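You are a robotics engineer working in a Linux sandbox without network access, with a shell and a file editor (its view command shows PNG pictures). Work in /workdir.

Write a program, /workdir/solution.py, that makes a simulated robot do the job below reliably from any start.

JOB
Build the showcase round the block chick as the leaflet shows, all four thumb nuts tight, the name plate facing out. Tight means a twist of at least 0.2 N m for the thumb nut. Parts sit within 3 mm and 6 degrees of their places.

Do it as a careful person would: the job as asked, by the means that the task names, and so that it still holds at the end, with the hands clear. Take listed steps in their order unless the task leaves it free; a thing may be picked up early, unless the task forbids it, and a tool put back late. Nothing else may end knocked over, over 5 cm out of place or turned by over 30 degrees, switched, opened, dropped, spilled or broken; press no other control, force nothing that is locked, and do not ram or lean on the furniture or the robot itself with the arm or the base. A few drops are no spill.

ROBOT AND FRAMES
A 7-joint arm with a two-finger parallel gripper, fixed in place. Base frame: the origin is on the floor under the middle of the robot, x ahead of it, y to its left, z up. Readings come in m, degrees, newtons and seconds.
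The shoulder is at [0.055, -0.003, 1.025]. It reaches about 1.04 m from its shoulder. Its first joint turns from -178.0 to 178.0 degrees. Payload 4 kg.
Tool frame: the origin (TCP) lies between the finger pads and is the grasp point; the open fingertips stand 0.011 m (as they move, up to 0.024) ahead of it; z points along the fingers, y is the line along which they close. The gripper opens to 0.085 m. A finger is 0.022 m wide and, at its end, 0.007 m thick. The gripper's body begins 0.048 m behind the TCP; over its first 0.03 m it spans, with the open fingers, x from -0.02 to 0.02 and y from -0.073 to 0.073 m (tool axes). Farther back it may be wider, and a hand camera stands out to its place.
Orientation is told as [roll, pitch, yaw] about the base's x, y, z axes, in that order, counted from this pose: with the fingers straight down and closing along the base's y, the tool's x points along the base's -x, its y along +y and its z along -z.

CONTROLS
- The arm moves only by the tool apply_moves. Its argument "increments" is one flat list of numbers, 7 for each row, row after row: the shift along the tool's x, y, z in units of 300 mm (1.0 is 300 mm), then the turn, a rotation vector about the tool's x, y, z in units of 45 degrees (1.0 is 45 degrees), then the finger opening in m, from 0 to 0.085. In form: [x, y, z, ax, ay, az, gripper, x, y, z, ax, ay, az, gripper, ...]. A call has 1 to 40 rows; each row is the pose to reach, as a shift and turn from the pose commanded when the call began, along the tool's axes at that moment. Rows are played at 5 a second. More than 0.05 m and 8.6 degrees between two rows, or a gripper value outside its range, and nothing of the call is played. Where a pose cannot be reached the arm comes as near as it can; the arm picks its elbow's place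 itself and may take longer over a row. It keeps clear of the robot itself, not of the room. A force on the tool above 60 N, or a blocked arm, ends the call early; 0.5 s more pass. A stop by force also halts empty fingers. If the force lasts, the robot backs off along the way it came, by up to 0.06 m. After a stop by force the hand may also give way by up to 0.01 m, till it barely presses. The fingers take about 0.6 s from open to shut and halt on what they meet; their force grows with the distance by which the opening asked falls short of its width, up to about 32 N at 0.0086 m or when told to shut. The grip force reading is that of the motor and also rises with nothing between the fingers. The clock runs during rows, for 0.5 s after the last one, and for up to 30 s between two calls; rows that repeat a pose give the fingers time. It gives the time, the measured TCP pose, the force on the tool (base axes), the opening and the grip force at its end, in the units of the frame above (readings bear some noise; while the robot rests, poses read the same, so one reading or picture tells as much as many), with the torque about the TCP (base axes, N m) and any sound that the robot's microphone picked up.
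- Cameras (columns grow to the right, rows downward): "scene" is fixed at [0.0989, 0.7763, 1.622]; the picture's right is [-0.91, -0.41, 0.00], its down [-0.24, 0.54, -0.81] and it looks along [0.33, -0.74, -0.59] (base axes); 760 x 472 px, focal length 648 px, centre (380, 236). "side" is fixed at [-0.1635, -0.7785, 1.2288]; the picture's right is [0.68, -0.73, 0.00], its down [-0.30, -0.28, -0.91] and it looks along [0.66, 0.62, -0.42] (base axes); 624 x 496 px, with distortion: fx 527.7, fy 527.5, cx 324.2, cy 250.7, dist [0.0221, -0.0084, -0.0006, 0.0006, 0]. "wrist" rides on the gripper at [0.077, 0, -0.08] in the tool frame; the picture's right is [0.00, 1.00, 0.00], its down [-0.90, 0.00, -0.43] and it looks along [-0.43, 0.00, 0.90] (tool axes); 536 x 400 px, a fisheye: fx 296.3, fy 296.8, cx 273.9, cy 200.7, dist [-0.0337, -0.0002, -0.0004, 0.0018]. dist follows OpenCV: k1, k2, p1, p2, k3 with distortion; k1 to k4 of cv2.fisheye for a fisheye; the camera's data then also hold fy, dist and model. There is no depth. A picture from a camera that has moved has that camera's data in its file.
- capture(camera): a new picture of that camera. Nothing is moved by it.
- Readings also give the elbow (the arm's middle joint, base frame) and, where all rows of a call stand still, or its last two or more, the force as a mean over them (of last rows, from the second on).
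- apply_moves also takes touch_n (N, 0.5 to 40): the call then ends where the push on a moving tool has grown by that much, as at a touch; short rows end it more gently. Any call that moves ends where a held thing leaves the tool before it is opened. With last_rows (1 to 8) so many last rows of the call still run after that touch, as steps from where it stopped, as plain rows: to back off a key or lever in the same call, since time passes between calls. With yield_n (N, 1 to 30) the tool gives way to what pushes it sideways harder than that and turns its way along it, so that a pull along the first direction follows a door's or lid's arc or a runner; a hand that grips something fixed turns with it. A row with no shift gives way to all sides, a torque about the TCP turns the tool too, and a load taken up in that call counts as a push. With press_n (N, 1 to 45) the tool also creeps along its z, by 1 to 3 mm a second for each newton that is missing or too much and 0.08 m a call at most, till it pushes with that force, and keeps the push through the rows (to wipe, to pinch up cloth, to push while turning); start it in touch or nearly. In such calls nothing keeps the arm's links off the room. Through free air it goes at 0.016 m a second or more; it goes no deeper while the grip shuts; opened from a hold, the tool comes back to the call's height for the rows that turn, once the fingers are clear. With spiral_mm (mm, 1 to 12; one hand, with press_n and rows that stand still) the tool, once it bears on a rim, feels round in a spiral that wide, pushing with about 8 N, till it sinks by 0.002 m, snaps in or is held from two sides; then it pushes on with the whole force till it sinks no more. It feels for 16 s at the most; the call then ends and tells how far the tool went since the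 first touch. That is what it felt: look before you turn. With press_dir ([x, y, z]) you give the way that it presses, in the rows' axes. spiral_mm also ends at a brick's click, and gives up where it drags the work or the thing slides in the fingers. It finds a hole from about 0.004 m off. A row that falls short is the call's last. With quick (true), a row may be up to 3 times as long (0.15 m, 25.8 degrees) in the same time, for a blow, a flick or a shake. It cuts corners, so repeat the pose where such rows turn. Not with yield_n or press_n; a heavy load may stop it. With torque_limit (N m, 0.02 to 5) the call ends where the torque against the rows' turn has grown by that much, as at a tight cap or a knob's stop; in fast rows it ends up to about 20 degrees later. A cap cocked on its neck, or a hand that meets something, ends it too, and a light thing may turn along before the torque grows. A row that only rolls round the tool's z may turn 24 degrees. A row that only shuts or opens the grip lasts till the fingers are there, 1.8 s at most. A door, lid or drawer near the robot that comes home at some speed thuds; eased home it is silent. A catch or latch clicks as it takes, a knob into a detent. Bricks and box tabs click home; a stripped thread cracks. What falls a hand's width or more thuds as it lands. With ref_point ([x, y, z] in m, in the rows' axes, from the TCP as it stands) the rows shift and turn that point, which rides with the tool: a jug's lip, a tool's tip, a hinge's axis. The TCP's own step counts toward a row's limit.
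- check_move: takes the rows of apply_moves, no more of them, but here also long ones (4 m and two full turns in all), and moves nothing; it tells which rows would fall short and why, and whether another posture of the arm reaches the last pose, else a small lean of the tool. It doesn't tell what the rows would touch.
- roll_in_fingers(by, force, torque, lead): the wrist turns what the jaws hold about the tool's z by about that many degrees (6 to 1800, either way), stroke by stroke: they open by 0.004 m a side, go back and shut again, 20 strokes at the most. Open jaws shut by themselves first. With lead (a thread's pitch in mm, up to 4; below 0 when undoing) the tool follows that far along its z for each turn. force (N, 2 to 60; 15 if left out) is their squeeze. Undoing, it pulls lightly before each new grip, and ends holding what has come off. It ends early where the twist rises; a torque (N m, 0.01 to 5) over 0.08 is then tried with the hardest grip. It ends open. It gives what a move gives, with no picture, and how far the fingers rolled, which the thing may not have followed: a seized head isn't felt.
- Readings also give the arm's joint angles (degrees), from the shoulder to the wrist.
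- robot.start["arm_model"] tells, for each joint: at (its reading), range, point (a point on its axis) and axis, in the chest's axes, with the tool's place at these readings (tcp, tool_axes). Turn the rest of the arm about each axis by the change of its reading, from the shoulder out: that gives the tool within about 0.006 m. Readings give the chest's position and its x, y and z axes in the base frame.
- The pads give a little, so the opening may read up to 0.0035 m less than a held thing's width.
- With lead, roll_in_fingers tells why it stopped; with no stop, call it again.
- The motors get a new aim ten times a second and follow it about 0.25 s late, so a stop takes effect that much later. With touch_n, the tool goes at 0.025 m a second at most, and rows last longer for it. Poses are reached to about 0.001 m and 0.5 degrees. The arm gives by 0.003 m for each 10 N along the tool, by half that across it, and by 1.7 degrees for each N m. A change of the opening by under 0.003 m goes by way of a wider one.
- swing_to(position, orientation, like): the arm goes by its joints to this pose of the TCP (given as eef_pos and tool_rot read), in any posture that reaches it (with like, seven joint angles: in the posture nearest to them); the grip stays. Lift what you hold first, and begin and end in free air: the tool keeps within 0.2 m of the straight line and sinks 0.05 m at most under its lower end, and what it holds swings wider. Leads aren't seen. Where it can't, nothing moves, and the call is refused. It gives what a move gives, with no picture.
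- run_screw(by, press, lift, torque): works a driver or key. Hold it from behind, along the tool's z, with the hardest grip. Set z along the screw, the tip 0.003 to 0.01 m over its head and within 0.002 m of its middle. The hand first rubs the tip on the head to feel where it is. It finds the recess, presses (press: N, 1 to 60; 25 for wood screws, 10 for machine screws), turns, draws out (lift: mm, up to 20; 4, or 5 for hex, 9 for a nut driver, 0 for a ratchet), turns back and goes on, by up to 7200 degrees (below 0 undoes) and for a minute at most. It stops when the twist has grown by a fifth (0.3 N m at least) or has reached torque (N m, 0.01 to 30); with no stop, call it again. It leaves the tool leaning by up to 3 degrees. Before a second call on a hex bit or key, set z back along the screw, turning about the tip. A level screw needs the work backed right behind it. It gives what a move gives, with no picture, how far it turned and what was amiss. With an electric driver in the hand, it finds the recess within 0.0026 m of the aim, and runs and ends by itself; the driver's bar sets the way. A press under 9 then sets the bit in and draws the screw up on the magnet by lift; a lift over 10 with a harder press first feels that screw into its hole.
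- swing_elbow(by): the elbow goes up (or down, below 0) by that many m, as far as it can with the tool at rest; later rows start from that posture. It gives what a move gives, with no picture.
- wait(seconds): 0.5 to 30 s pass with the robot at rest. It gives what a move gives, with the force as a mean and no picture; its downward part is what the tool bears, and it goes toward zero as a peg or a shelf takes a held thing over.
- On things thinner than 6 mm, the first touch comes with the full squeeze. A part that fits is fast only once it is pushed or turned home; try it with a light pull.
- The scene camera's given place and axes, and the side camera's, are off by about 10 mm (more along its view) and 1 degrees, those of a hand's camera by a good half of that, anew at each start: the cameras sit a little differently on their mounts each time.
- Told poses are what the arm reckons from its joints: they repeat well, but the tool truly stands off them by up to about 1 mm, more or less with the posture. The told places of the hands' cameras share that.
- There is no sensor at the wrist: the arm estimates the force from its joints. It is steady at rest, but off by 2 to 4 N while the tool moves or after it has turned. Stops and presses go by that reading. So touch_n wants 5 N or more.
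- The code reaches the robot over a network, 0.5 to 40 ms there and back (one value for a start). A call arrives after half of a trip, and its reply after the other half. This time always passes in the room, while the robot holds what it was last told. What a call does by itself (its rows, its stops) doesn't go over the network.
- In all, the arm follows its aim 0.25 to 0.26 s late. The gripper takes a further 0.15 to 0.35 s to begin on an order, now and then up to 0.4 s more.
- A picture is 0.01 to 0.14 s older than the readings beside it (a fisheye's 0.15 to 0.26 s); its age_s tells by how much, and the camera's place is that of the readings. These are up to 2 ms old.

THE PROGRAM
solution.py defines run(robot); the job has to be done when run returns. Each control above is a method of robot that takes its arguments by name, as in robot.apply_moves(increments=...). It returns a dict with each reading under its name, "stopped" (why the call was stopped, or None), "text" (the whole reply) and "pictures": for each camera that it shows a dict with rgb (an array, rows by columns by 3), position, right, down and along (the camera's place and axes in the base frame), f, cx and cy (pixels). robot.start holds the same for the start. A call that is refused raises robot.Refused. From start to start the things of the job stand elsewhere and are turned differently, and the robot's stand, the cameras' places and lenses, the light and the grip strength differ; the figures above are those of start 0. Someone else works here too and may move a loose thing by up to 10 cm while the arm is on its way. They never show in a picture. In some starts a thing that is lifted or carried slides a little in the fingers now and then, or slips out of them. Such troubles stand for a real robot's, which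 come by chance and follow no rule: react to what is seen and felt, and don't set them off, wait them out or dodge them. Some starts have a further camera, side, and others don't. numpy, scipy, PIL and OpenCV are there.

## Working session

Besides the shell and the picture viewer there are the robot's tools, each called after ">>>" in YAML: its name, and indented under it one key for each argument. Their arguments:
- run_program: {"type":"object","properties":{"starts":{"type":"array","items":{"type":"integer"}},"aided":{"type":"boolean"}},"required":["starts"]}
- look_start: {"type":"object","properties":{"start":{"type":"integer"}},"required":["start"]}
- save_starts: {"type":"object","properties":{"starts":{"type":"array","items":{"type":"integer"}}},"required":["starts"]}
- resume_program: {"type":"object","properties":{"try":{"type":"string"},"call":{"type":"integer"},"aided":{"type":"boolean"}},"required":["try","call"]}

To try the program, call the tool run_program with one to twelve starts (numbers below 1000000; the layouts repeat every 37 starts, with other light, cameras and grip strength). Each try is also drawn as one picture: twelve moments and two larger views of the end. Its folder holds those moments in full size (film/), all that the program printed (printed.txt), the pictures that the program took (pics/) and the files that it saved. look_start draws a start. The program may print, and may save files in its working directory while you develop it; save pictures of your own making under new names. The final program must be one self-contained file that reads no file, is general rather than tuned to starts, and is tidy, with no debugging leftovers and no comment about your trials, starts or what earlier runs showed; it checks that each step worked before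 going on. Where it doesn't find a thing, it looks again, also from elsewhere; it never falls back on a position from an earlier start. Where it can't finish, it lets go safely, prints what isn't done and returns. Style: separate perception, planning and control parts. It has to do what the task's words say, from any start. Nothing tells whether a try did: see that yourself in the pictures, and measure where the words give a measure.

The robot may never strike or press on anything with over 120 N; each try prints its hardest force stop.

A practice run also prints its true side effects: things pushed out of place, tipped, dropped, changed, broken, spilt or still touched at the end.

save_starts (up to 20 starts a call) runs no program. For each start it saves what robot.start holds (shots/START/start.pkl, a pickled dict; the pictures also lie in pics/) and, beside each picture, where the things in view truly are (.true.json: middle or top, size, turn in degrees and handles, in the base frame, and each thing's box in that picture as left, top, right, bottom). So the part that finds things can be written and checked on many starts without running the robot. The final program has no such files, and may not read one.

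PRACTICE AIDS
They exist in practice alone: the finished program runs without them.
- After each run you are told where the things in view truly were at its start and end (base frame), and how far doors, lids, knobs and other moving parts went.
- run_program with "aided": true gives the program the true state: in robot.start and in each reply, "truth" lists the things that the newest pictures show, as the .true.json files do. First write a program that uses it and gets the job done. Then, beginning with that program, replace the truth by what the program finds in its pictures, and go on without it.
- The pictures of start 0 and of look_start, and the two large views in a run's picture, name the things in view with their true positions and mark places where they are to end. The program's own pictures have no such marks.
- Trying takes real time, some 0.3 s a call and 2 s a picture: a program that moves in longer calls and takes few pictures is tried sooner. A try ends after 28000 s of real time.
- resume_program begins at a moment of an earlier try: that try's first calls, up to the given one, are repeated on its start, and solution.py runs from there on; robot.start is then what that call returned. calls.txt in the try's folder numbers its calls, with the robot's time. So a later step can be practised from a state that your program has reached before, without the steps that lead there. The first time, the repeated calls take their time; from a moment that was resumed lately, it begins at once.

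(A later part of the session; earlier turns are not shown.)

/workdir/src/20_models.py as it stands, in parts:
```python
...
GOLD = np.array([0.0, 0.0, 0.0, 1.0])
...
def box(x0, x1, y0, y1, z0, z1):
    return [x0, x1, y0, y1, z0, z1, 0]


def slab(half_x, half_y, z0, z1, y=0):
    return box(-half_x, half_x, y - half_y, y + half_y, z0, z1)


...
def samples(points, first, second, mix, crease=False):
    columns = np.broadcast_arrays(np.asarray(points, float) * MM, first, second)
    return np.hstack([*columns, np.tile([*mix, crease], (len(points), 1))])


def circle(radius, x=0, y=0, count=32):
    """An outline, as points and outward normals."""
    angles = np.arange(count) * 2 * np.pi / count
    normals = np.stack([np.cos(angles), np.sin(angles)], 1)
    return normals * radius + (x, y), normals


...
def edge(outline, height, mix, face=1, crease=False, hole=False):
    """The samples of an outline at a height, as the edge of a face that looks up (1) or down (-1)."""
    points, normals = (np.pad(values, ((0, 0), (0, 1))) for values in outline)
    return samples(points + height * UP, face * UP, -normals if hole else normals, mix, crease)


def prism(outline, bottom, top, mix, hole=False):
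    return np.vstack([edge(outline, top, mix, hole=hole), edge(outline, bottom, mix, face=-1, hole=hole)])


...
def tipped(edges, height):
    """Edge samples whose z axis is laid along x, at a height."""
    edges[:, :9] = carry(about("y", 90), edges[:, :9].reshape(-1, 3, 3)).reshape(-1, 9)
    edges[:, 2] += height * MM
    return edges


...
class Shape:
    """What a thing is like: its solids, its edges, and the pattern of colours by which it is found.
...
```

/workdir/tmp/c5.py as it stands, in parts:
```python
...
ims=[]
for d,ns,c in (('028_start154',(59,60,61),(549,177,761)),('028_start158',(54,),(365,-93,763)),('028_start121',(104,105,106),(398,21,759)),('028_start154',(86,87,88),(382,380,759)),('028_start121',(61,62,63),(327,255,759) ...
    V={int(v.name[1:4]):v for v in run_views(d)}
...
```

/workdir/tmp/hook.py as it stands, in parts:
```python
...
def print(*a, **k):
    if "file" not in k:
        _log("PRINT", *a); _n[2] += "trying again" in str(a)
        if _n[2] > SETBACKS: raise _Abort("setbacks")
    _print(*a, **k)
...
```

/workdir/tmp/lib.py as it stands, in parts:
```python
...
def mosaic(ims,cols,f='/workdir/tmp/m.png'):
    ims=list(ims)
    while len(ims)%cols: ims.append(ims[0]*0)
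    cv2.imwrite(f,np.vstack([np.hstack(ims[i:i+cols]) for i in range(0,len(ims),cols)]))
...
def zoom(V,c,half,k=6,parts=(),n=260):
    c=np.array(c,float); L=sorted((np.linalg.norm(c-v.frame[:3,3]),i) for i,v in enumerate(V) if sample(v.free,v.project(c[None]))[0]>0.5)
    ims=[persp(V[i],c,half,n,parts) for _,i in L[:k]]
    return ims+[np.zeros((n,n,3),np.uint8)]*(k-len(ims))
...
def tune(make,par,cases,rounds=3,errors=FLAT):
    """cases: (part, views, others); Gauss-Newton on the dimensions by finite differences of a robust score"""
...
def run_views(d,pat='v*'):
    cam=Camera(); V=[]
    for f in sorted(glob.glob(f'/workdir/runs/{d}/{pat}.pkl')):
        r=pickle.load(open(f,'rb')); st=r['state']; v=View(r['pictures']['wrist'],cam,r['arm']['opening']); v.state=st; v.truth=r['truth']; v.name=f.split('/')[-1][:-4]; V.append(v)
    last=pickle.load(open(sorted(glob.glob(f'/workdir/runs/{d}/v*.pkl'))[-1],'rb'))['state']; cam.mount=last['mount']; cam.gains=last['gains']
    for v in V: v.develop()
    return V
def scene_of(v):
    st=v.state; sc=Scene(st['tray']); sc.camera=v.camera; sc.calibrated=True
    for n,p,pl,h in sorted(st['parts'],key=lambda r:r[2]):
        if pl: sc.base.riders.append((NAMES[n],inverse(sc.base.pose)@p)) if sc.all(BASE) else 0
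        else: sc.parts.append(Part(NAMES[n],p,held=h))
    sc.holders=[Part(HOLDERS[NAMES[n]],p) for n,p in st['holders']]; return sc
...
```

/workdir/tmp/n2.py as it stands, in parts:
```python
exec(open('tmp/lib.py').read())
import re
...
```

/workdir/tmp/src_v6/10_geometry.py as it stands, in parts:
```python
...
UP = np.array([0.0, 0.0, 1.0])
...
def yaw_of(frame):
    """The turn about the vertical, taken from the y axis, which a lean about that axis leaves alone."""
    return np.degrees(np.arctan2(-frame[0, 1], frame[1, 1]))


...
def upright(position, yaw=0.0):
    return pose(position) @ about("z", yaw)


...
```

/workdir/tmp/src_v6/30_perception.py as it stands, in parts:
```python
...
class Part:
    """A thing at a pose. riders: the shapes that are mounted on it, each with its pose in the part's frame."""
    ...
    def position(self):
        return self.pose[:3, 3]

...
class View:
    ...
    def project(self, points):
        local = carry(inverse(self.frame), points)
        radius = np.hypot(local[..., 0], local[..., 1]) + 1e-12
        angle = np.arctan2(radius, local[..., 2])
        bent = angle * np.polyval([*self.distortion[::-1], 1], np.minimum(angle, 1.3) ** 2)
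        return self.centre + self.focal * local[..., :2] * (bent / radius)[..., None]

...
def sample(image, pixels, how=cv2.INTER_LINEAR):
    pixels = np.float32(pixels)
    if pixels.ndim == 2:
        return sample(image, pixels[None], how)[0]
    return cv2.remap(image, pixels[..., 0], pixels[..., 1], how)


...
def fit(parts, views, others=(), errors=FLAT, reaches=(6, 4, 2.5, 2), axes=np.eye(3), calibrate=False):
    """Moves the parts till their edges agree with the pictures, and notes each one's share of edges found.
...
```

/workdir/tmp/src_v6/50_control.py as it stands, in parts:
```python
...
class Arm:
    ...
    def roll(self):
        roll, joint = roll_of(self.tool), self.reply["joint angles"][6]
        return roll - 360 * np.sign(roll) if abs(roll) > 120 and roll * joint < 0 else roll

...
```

View /workdir/tmp/m.png

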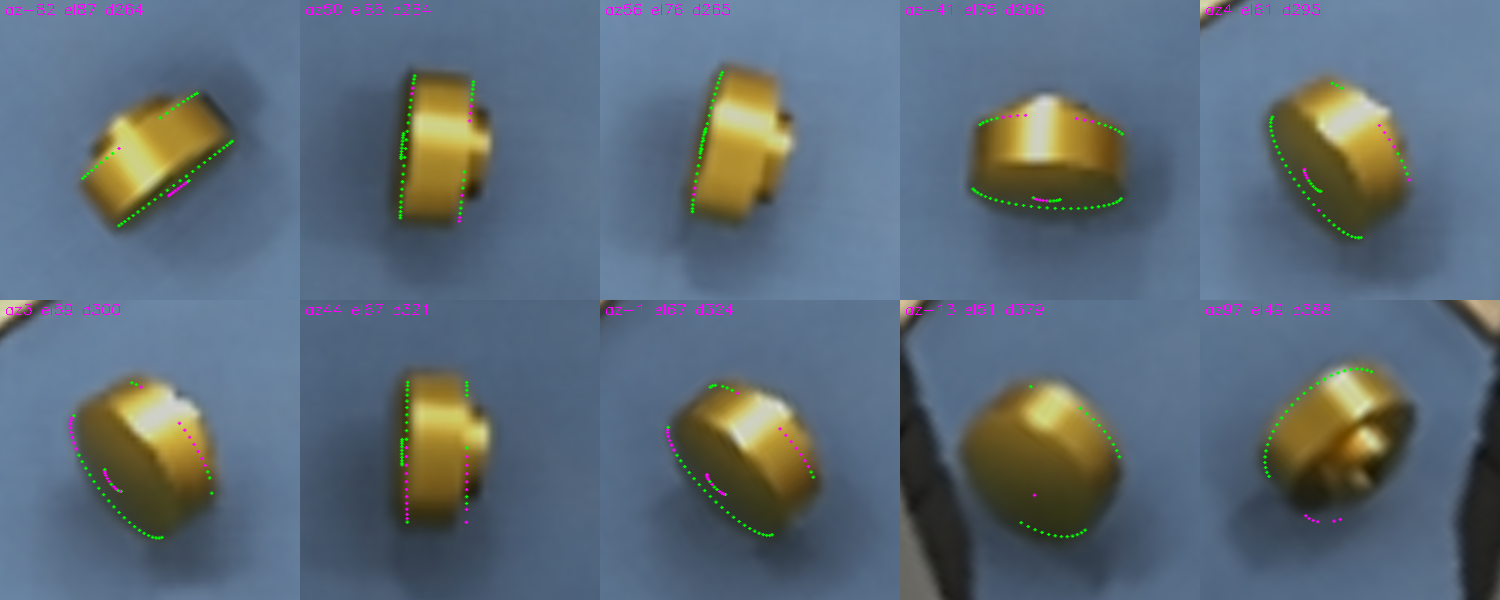

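```bash
cd /workdir; export OMP_NUM_THREADS=1; cat > tmp/n3.py <<'E'
exec(open('tmp/lib.py').read())
V={int(v.name[1:4]):v for v in run_views('028_start154')}; W=[V[n] for n in range(59,72) if sample(V[n].free,V[n].project(np.array([[.549,.177,.761]])))[0]>.5]
sc=scene_of(W[0])
def ribs(radius,heights,mix):
    normals=np.pad(circle(1,count=24)[1],((0,0),(0,1)))
    return np.vstack([samples(radius*normals[::2]+z*UP,np.roll(normals,1,0)[::2],normals[1::2],mix) for z in heights])
def make(r,a,b,c,d,h,k):
    return Shape("nut",[slab(4, half, 13.2 - rise, 13.2 + rise) for half, rise in ((3.5, 13.2), (9.3, 9.3), (13.2, 3.5))]+[box(-8,-4,-6,6,7,19)],
      [tipped(np.vstack([prism(circle(r, count=48), a, b, GOLD), edge(circle(c, count=32), d, GOLD, face=-1),ribs(k,(-3,-1,1,3),GOLD)]), h)],one_colour=True)
par=dict(r=13.2,a=-5,b=5,c=6.5,d=-9,h=13,k=13.4)
q=Part(make(**par),upright([.549,.177,sc.tray.position[2]],-45)); fit([q],W)
par=tune(make,par,[(q,W,[])],rounds=2)
sh=make(**par)
for y in range(0,360,30):
    p=Part(sh,upright([.549,.177,sc.tray.position[2]],y)); fit([p],W[:3],[],(0.01,0.01,1e-5,1e-3,1e-3,20),(6,4,4,2.5,2,2)); print(y,round(yaw_of(p.pose)),round(p.quality,2),end='; ')
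q=Part(sh,q.pose); fit([q],W[:3]); print(q.quality,q.position,yaw_of(q.pose))
mosaic(zoom(W,q.middle,0.025,10,[q],300),5)
E
python3 tmp/n3.py
```

```text
start 0.432
0.559 {'r': 11.7, 'a': -4.75, 'b': 5, 'c': 6.5, 'd': -8.25, 'h': 15.5, 'k': 12.4}
0 -44 0.73; 30 32 0.33; 60 82 0.37; 90 122 0.56; 120 126 0.6; 150 145 0.59; 180 145 0.59; 210 -101 0.44; 240 -90 0.38; 270 -48 0.72; 300 -46 0.8; 330 -46 0.8; 0.7925531914893617 [0.55 0.17 0.75] -45.51189525917424
```

View /workdir/tmp/m.png

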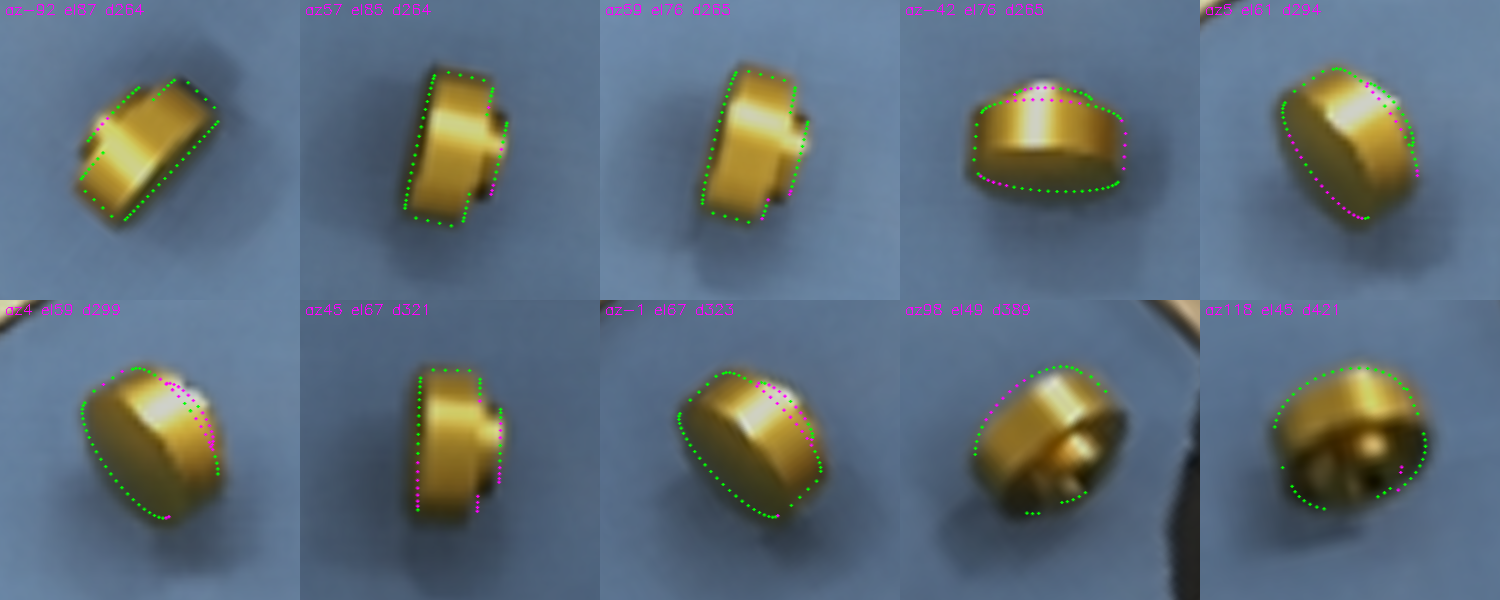

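```bash
cd /workdir; wc -l src/*; cat src/20_models.py
```

```text
    94 src/10_geometry.py
   284 src/20_models.py
   422 src/30_perception.py
   267 src/35_scene.py
   423 src/40_planning.py
   161 src/50_control.py
   463 src/60_job.py
  2114 total


# ======================================================================== models
# Figures are in mm. A part's frame has its origin in the middle of its underside; its front is -y.
# A solid is a row (x0, x1, y0, y1, z0, z1, round). An edge sample is a row of its point, the normals
# of its two faces, the colour mix that falls across it, and whether it also shows from above as a crease.

BRIGHT = np.array([0.33, 0.33, 0.33, 0.0])  # weights of red, green, blue and yellowness
WARM = np.array([0.7, 0.0, -0.7, 0.0])
RED = np.array([0.8, -0.4, -0.4, 0.0])
GOLD = np.array([0.0, 0.0, 0.0, 1.0])
MINT = np.array([-0.3, 0.6, 0.2, 0.0])
GREEN = np.array([-0.6, 1.0, -0.3, 0.0])
ANY = np.zeros(4)

ROD_PLACES = [(68, 68), (-68, 68), (-68, -68), (68, -68)]
ROD_TOP = 134
SLOT_Y = -96


def box(x0, x1, y0, y1, z0, z1):
    return [x0, x1, y0, y1, z0, z1, 0]


def slab(half_x, half_y, z0, z1, y=0):
    return box(-half_x, half_x, y - half_y, y + half_y, z0, z1)


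def disc(radius, z0, z1, x=0, y=0):
    return [x - radius, x + radius, y - radius, y + radius, z0, z1, 1]


def samples(points, first, second, mix, crease=False):
    columns = np.broadcast_arrays(np.asarray(points, float) * MM, first, second)
    return np.hstack([*columns, np.tile([*mix, crease], (len(points), 1))])


def circle(radius, x=0, y=0, count=32):
    """An outline, as points and outward normals."""
    angles = np.arange(count) * 2 * np.pi / count
    normals = np.stack([np.cos(angles), np.sin(angles)], 1)
    return normals * radius + (x, y), normals


def polygon(corners, step):
    points, normals = [], []
    for start, end in zip(np.array(corners, float), np.roll(corners, -1, 0)):
        length = np.linalg.norm(end - start)
        count = max(1, int(length / step))
        points += [start + (end - start) * (k + 1) / (count + 1) for k in range(count)]
        normals += [np.array([end[1] - start[1], start[0] - end[0]]) / length] * count
    return np.array(points), np.array(normals)


def rectangle(solid, step):
    x0, x1, y0, y1 = solid[:4]
    return polygon([(x0, y0), (x1, y0), (x1, y1), (x0, y1)], step)


def sides(xs, ys, axis):
    """Two opposite sides of a rectangle, which face along the axis."""
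    points = np.array([(x, y) for x in xs for y in ys])
    return points, np.sign(points) * axis


def fourfold(corners, step):
    turns = ([[1, 0], [0, 1]], [[0, 1], [-1, 0]], [[-1, 0], [0, -1]], [[0, -1], [1, 0]])
    return polygon(np.vstack([np.array(corners) @ turn for turn in turns]), step)


def edge(outline, height, mix, face=1, crease=False, hole=False):
    """The samples of an outline at a height, as the edge of a face that looks up (1) or down (-1)."""
    points, normals = (np.pad(values, ((0, 0), (0, 1))) for values in outline)
    return samples(points + height * UP, face * UP, -normals if hole else normals, mix, crease)


def prism(outline, bottom, top, mix, hole=False):
    return np.vstack([edge(outline, top, mix, hole=hole), edge(outline, bottom, mix, face=-1, hole=hole)])


def uprights(solid, step, mix, crease=False):
    heights = np.arange(solid[4] + step / 2, solid[5], step)
    return np.vstack([samples([(x, y, z) for z in heights], [sx, 0, 0], [0, sy, 0], mix, crease)
                      for x, sx in zip(solid[0:2], (-1, 1)) for y, sy in zip(solid[2:4], (-1, 1))])


def block(solid, step, mix):
    return np.vstack([prism(rectangle(solid, step), solid[4], solid[5], mix), uprights(solid, step, mix)])


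def tipped(edges, height):
    """Edge samples whose z axis is laid along x, at a height."""
    edges[:, :9] = carry(about("y", 90), edges[:, :9].reshape(-1, 3, 3)).reshape(-1, 9)
    edges[:, 2] += height * MM
    return edges


def skin(solid, step=4):
    """Points on the top and the sides of a solid."""
    x0, x1, y0, y1, z0, z1, is_round = solid
    axes = [np.linspace(a, b, 2 + int((b - a) / step)) for a, b in ((x0, x1), (y0, y1), (z0, z1))]
    points = np.stack(np.meshgrid(*axes), -1).reshape(-1, 3)
    points = points[np.isin(points[:, 0], (x0, x1)) | np.isin(points[:, 1], (y0, y1)) | (points[:, 2] == z1)]
    if is_round:
        middle = np.array([x0 + x1, y0 + y1]) / 2
        offset = points[:, :2] - middle
        points[:, :2] = middle + offset * (np.abs(offset).max(1) / (np.hypot(*offset.T) + 1e-9))[:, None]
    return points * MM


def corners_of(boxes):
    return np.stack([boxes[:, (x, y, z)] for x in (0, 1) for y in (2, 3) for z in (4, 5)], 1)


def inside(solids, points):
    """Which of the points lie in one of the solids."""
    offset = (2 * points[:, None] - solids[:, 0:6:2] - solids[:, 1:6:2]) / (solids[:, 1:6:2] - solids[:, 0:6:2])
    return np.any((abs(offset).max(2) < 1) & (solids[:, 6] * np.hypot(offset[..., 0], offset[..., 1]) < 1), 1)


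def within(half_x, half_y, y=0):
    return lambda u, v: (abs(u) < half_x) & (abs(v - y) < half_y)


def border(inner_x, inner_y, width):
    return lambda u, v: within(inner_x + width, inner_y + width)(u, v) & ~within(inner_x, inner_y)(u, v)


def annulus(inner, outer):
    return lambda u, v: (np.hypot(u, v) >= inner) & (np.hypot(u, v) < outer)


class Shape:
    """What a thing is like: its solids, its edges, and the pattern of colours by which it is found.

    pattern: rows (colour, height, weight, region). repeat: the turn after which it looks the same (0 if round).
    held_edges: those that show in the hand, if they differ. agreement: the least share of its edges that a true find has.
    fallen_edges: those that show however it lies. patches: its colour then, and how many pixels wide that is at most.
    marks: a colour and the points of its surface that have it; they tell its front from its other sides.
    """

    def __init__(self, name, solids, edges=(), pattern=(), repeat=360, held_edges=(), fallen_edges=(), agreement=0.55,
                 patches=None, marks=None, one_colour=False, clear=False):
        self.name, self.pattern, self.repeat, self.agreement = name, pattern, repeat, agreement
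        self.patches, self.marks, self.one_colour, self.clear = patches, marks, one_colour, clear
        self.solids = np.array(solids, float) * ([MM] * 6 + [1])
        self.edges = np.vstack([np.zeros((0, 14)), *edges])
        self.held_edges, self.fallen_edges = (np.vstack(edges) if edges else self.edges for edges in (held_edges, fallen_edges))
        self.skin = np.vstack([skin(solid) for solid in solids])
        self.corners = corners_of(self.solids).reshape(-1, 3)
        self.height = self.solids[:, 5].max()
        self.radius = np.hypot(self.skin[:, 0], self.skin[:, 1]).max()


TRAY_HALF = (390, 156)
MAT_OVER_TABLE = 9
TRAY = Shape(
    "tray",
    [slab(394, 2, -9, 7, y) for y in (-158, 158)] + [box(x - 2, x + 2, -160, 160, -9, 7) for x in (-392, 392)],
    [prism(rectangle(slab(*TRAY_HALF, 0, 0), 14), 0, 6, WARM, hole=True)],
    [("blue", 0, 1, border(360, 126, 28)), ("blue", 0, -1, border(394, 160, 28))], repeat=180, agreement=0.4)

SLOT_SOLID = slab(40.5, 7.7, 18, 26, SLOT_Y)
SLOT = Shape(
    "slot", [SLOT_SOLID],
    [edge(rectangle(SLOT_SOLID, 7), 26, BRIGHT, crease=True),
     edge(rectangle(slab(37, 3.2, 0, 0, SLOT_Y), 7), 26, BRIGHT, crease=True, hole=True)])

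BASE = Shape(
    "base",
    [box(-88, 88, -108, 88, 0, 18), slab(79, 56.6, 18, 21), slab(56.6, 79, 18, 21), SLOT_SOLID, disc(4, 21, 41)]
    + [disc(2.5, 18, ROD_TOP, x, y) for x, y in ROD_PLACES],
    [prism(rectangle(box(-88, 88, -108, 88, 0, 0), 8), 0, 18, WARM),
     prism(fourfold([(56.6, -79), (56.6, -56.6), (79, -56.6)], 7), 18, 21, -WARM), SLOT.edges]
    + [edge(circle(2.5, x, y, 12), ROD_TOP, BRIGHT) for x, y in ROD_PLACES],
    [("dark", 20, 0.6, lambda u, v: within(76, 76)(u, v) & (np.hypot(u, v) > 50) & (np.minimum(abs(u), abs(v)) < 55)),
     ("brown", 20, 0.4, lambda u, v: within(86, 12, -94)(u, v) & (abs(u) > 44)),
     ("dark", 20, -0.5, border(82, 82, 16))])

BEARING = Shape(
    "bearing", [disc(21, 0, 10)],
    [edge(circle(21, count=48), 10, BRIGHT, crease=True), edge(circle(5.1, count=16), 10, BRIGHT, crease=True, hole=True)],
    [("white", 10, 1, annulus(7, 19)), ("white", 10, -1, annulus(24, 30))], repeat=0)

TURNTABLE = Shape(
    "turntable", [disc(48, 0, 6), disc(22.6, 6, 18), disc(3, 18, 27)],
    [prism(circle(48, count=72), 0, 6, RED), edge(circle(3, count=12), 27, -RED)],
    [("red", 5, 1, annulus(24, 46)), ("red", 5, -1, annulus(52, 62))], repeat=0)

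CHICK_YELLOW = [slab(12.8, 12.8, 30, 54), slab(12.4, 20.6, 5, 30), slab(20.4, 12.5, 5, 30), slab(4.5, 4.5, 14, 29, 24)]
CHICK_BEAK = slab(4, 4, 34, 43, -16)
CHICK = Shape(
    "chick", CHICK_YELLOW + [CHICK_BEAK, box(-12, 12, -20, 4, 0, 5)],
    [block(solid, 3, GOLD) for solid in CHICK_YELLOW] + [block(CHICK_BEAK, 2, RED)],
    [("gold", 20, 0.5, within(16, 16)), ("gold", 50, 0.5, within(11, 11)), ("gold", 20, -0.3, annulus(36, 44)),
     ("red", 38, 0.3, within(4, 4, -16))], agreement=0.5, one_colour=True,
    marks=("red", [(0, -16.5, 43.5), (0, -20.5, 38.5)]))

ROD_TIP = Shape("rod tip", [disc(2.5, -10, 0)], [edge(circle(2.5, count=32), 0, BRIGHT)], repeat=0)

POST_TOP = [edge(fourfold([(3.7, -10.2), (10.2, -10.2), (10.2, -3.7), (5.8, -3.7), (5.8, 3.7)], 2), 100, BRIGHT, crease=True),
            edge(rectangle(slab(3.2, 3.2, 0, 0), 2.5), 100, BRIGHT, crease=True, hole=True)]
POST_RAILS = [np.vstack(rows) for rows in zip(sides((-9, -6, 6, 9), (-11, 11), (0, 1)), sides((-11, 11), (-9, -6, 6, 9), (1, 0)))]
POST = Shape(
    "post", [slab(11, 11, 0, 100)], POST_TOP,
    [("white", 100, 1, lambda u, v: within(11, 11)(u, v) & (np.minimum(abs(u), abs(v)) > 3)),
     ("white", 100, -1, border(14, 14, 6)), ("blue", 0, 0.4, border(14, 14, 6))], repeat=90,
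    held_edges=[*POST_TOP, uprights(slab(11, 11, 0, 60), 6, ANY),
                edge(fourfold([(4, -11), (11, -11), (11, -4)], 1.4), 0, ANY, face=-1)],
    fallen_edges=[uprights(slab(11, 11, 0, 100), 9, ANY, crease=True),
                  *(edge(POST_RAILS, height, ANY, face, crease=True) for height, face in ((0, -1), (100, 1)))],
    patches=("white", 45))

PANE_SIDES = sides(np.linspace(-57, 57, 16), (-2.2, 2.2), (0, 1))
PANE_ENDS = sides((-61.5, 61.5), np.linspace(-0.6, 0.6, 10), (1, 0))
PANE = Shape(
    "pane", [slab(61.5, 2, 0, 95)], [edge(PANE_SIDES, 95, MINT, crease=True), prism(PANE_ENDS, 0, 95, MINT)],
    [("mint", 95, 1, within(60, 2.1)), ("mint", 95, -1, border(63, 5, 5)), ("blue", 0, 0.4, border(63, 10, 15))],
    repeat=180, clear=True,
    held_edges=[prism(PANE_SIDES, 0, 95, ANY), edge(PANE_ENDS, 95, ANY, crease=True), edge(PANE_ENDS, 0, MINT, face=-1),
                uprights(slab(61.5, 2.2, 0, 80), 10, MINT)],
    fallen_edges=[*(prism(PANE_SIDES, z, z + 1, GREEN) for z in (-0.5, 94.5)),
                  *(uprights(box(x, x + 1, -2.2, 2.2, 0, 95), 8, GREEN) for x in (-62, 61))],
    patches=("green", 11))
PANE_RIM = Shape("rim", [slab(64, 4.5, z - 3, z + 3) for z in (0, 95)] + [box(x - 3, x + 3, -4.5, 4.5, 0, 95) for x in (-61, 61)])

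LID = Shape(
    "lid", [slab(82, 82, 0, 8.5), disc(13.5, 8.5, 24), disc(16, 24, 32)],
    [prism(rectangle(slab(82, 82, 0, 0), 8), 0, 8.5, WARM), edge(rectangle(slab(54, 54, 0, 0), 8), 8.5, WARM, crease=True, hole=True),
     edge(circle(16), 32, GOLD)],
    [("brown", 8, 1, border(57, 57, 23)), ("brown", 8, -0.5, border(38, 38, 13)), ("brown", 8, -0.5, border(85, 85, 10))],
    repeat=90)

NUT_PATTERN = [("gold", 4, 1, annulus(0, 11)), ("gold", 4, -1, annulus(19, 24))]
NUT = Shape(
    "nut", [disc(13.2, 4, 11.5), disc(7.5, 0, 4), disc(9.5, 11.5, 14)],
    [edge(circle(13.8, count=56), 11.5, GOLD), edge(circle(12, count=24), 0, GOLD, face=-1)],
    NUT_PATTERN, repeat=0, agreement=0.45,
    held_edges=[edge(circle(14.4, count=56), 11.5, GOLD), edge(circle(13.3, count=56), 4.5, ANY, face=-1)])
NUT_UPSIDE_DOWN = Shape(
    "nut", [disc(13.2, 0, 10), disc(6.5, 10, 14)],
    [prism(circle(13.6, count=48), 1, 9.5, GOLD), edge(circle(2.5, count=16), 14, BRIGHT, crease=True, hole=True)],
    NUT_PATTERN, repeat=0, agreement=0.45)
NUT_ON_EDGE = Shape(  # its top faces +x
    "nut", [slab(4.5, half, 13.2 - rise, 13.2 + rise) for half, rise in ((3.5, 13.2), (9.3, 9.3), (13.2, 3.5))],
    [tipped(np.vstack([prism(circle(13.5, count=56), -5, 5, GOLD), edge(circle(6.3, count=24), -9, GOLD, face=-1)]), 13.2)],
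    NUT_PATTERN, agreement=0.45)
NUTS = (NUT_UPSIDE_DOWN, NUT_ON_EDGE, NUT)

PLATE_EDGES = [edge(rectangle(slab(36, 2.3, 0, 0), 3), 27.5, GOLD), uprights(slab(36, 2.3, 8, 28), 2, GOLD)]
PLATE = Shape(
    "name plate", [slab(36, 2, 0, 28)], PLATE_EDGES,
    [("gold", 25, 1, within(35, 2.1)), ("gold", 25, -1, lambda u, v: within(42, 17)(u, v) & (abs(v) > 11))], repeat=180,
    held_edges=[*PLATE_EDGES, edge(rectangle(slab(34, 2.3, 0, 0), 3), 0, GOLD, face=-1)])

HOLDERS = {POST: Shape("stud", [disc(3, 0, 16)]), PANE: Shape("rack", [slab(43, 6.5, 0, 15)], clear=True),
           PLATE: Shape("rack", [slab(26, 6, 0, 6)], clear=True)}

WIDEST = 0.085
FINGER_HALF_WIDTH = 0.011
CAMERA_PLACE = np.array([0.077, 0.0, -0.08])
CAMERA_AXIS = np.array([-0.43, 0.0, 0.903])


def tip_lead(opening):
    """How far the fingertips stand ahead of the TCP."""
    return np.interp(opening, [0, 0.027, 0.042, 0.06, 0.085], [0.024, 0.0234, 0.0218, 0.0185, 0.011])


@lru_cache
def hand_boxes(opening, shut_to):
    """The hand's half on the side of +y as it shuts, in the tool frame; the first four boxes are the finger."""
    inner, pad, tip, root = shut_to / 2 / MM, opening / 2 / MM, tip_lead(shut_to) / MM, tip_lead(opening) / MM
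    return np.array([
        (-11, 11, inner, pad + 8, root - 18, tip), (-11, 11, inner, pad + 13, root - 38, tip - 18),
        (-14, 14, inner + 2, pad + 31, root - 58, tip - 38), (-20, 20, inner + 2, max(pad + 31, 64), -98, min(tip - 56, -40)),
        (-20, 20, 0, 45, -330, -48), (-38, 38, 0, 42, -330, -98), (-54, 0, 0, 24, -330, -80), (60, 104, 0, 22, -330, -78),
        (0, 60, 0, 22, -330, -98), (-42, 92, 0, 46, -330, -133)]) * MM


@lru_cache
def hand_corners(opening, shut_to):
    corners = corners_of(hand_boxes(opening, shut_to))
    return np.hstack([corners, corners * (1, -1, 1)])
```

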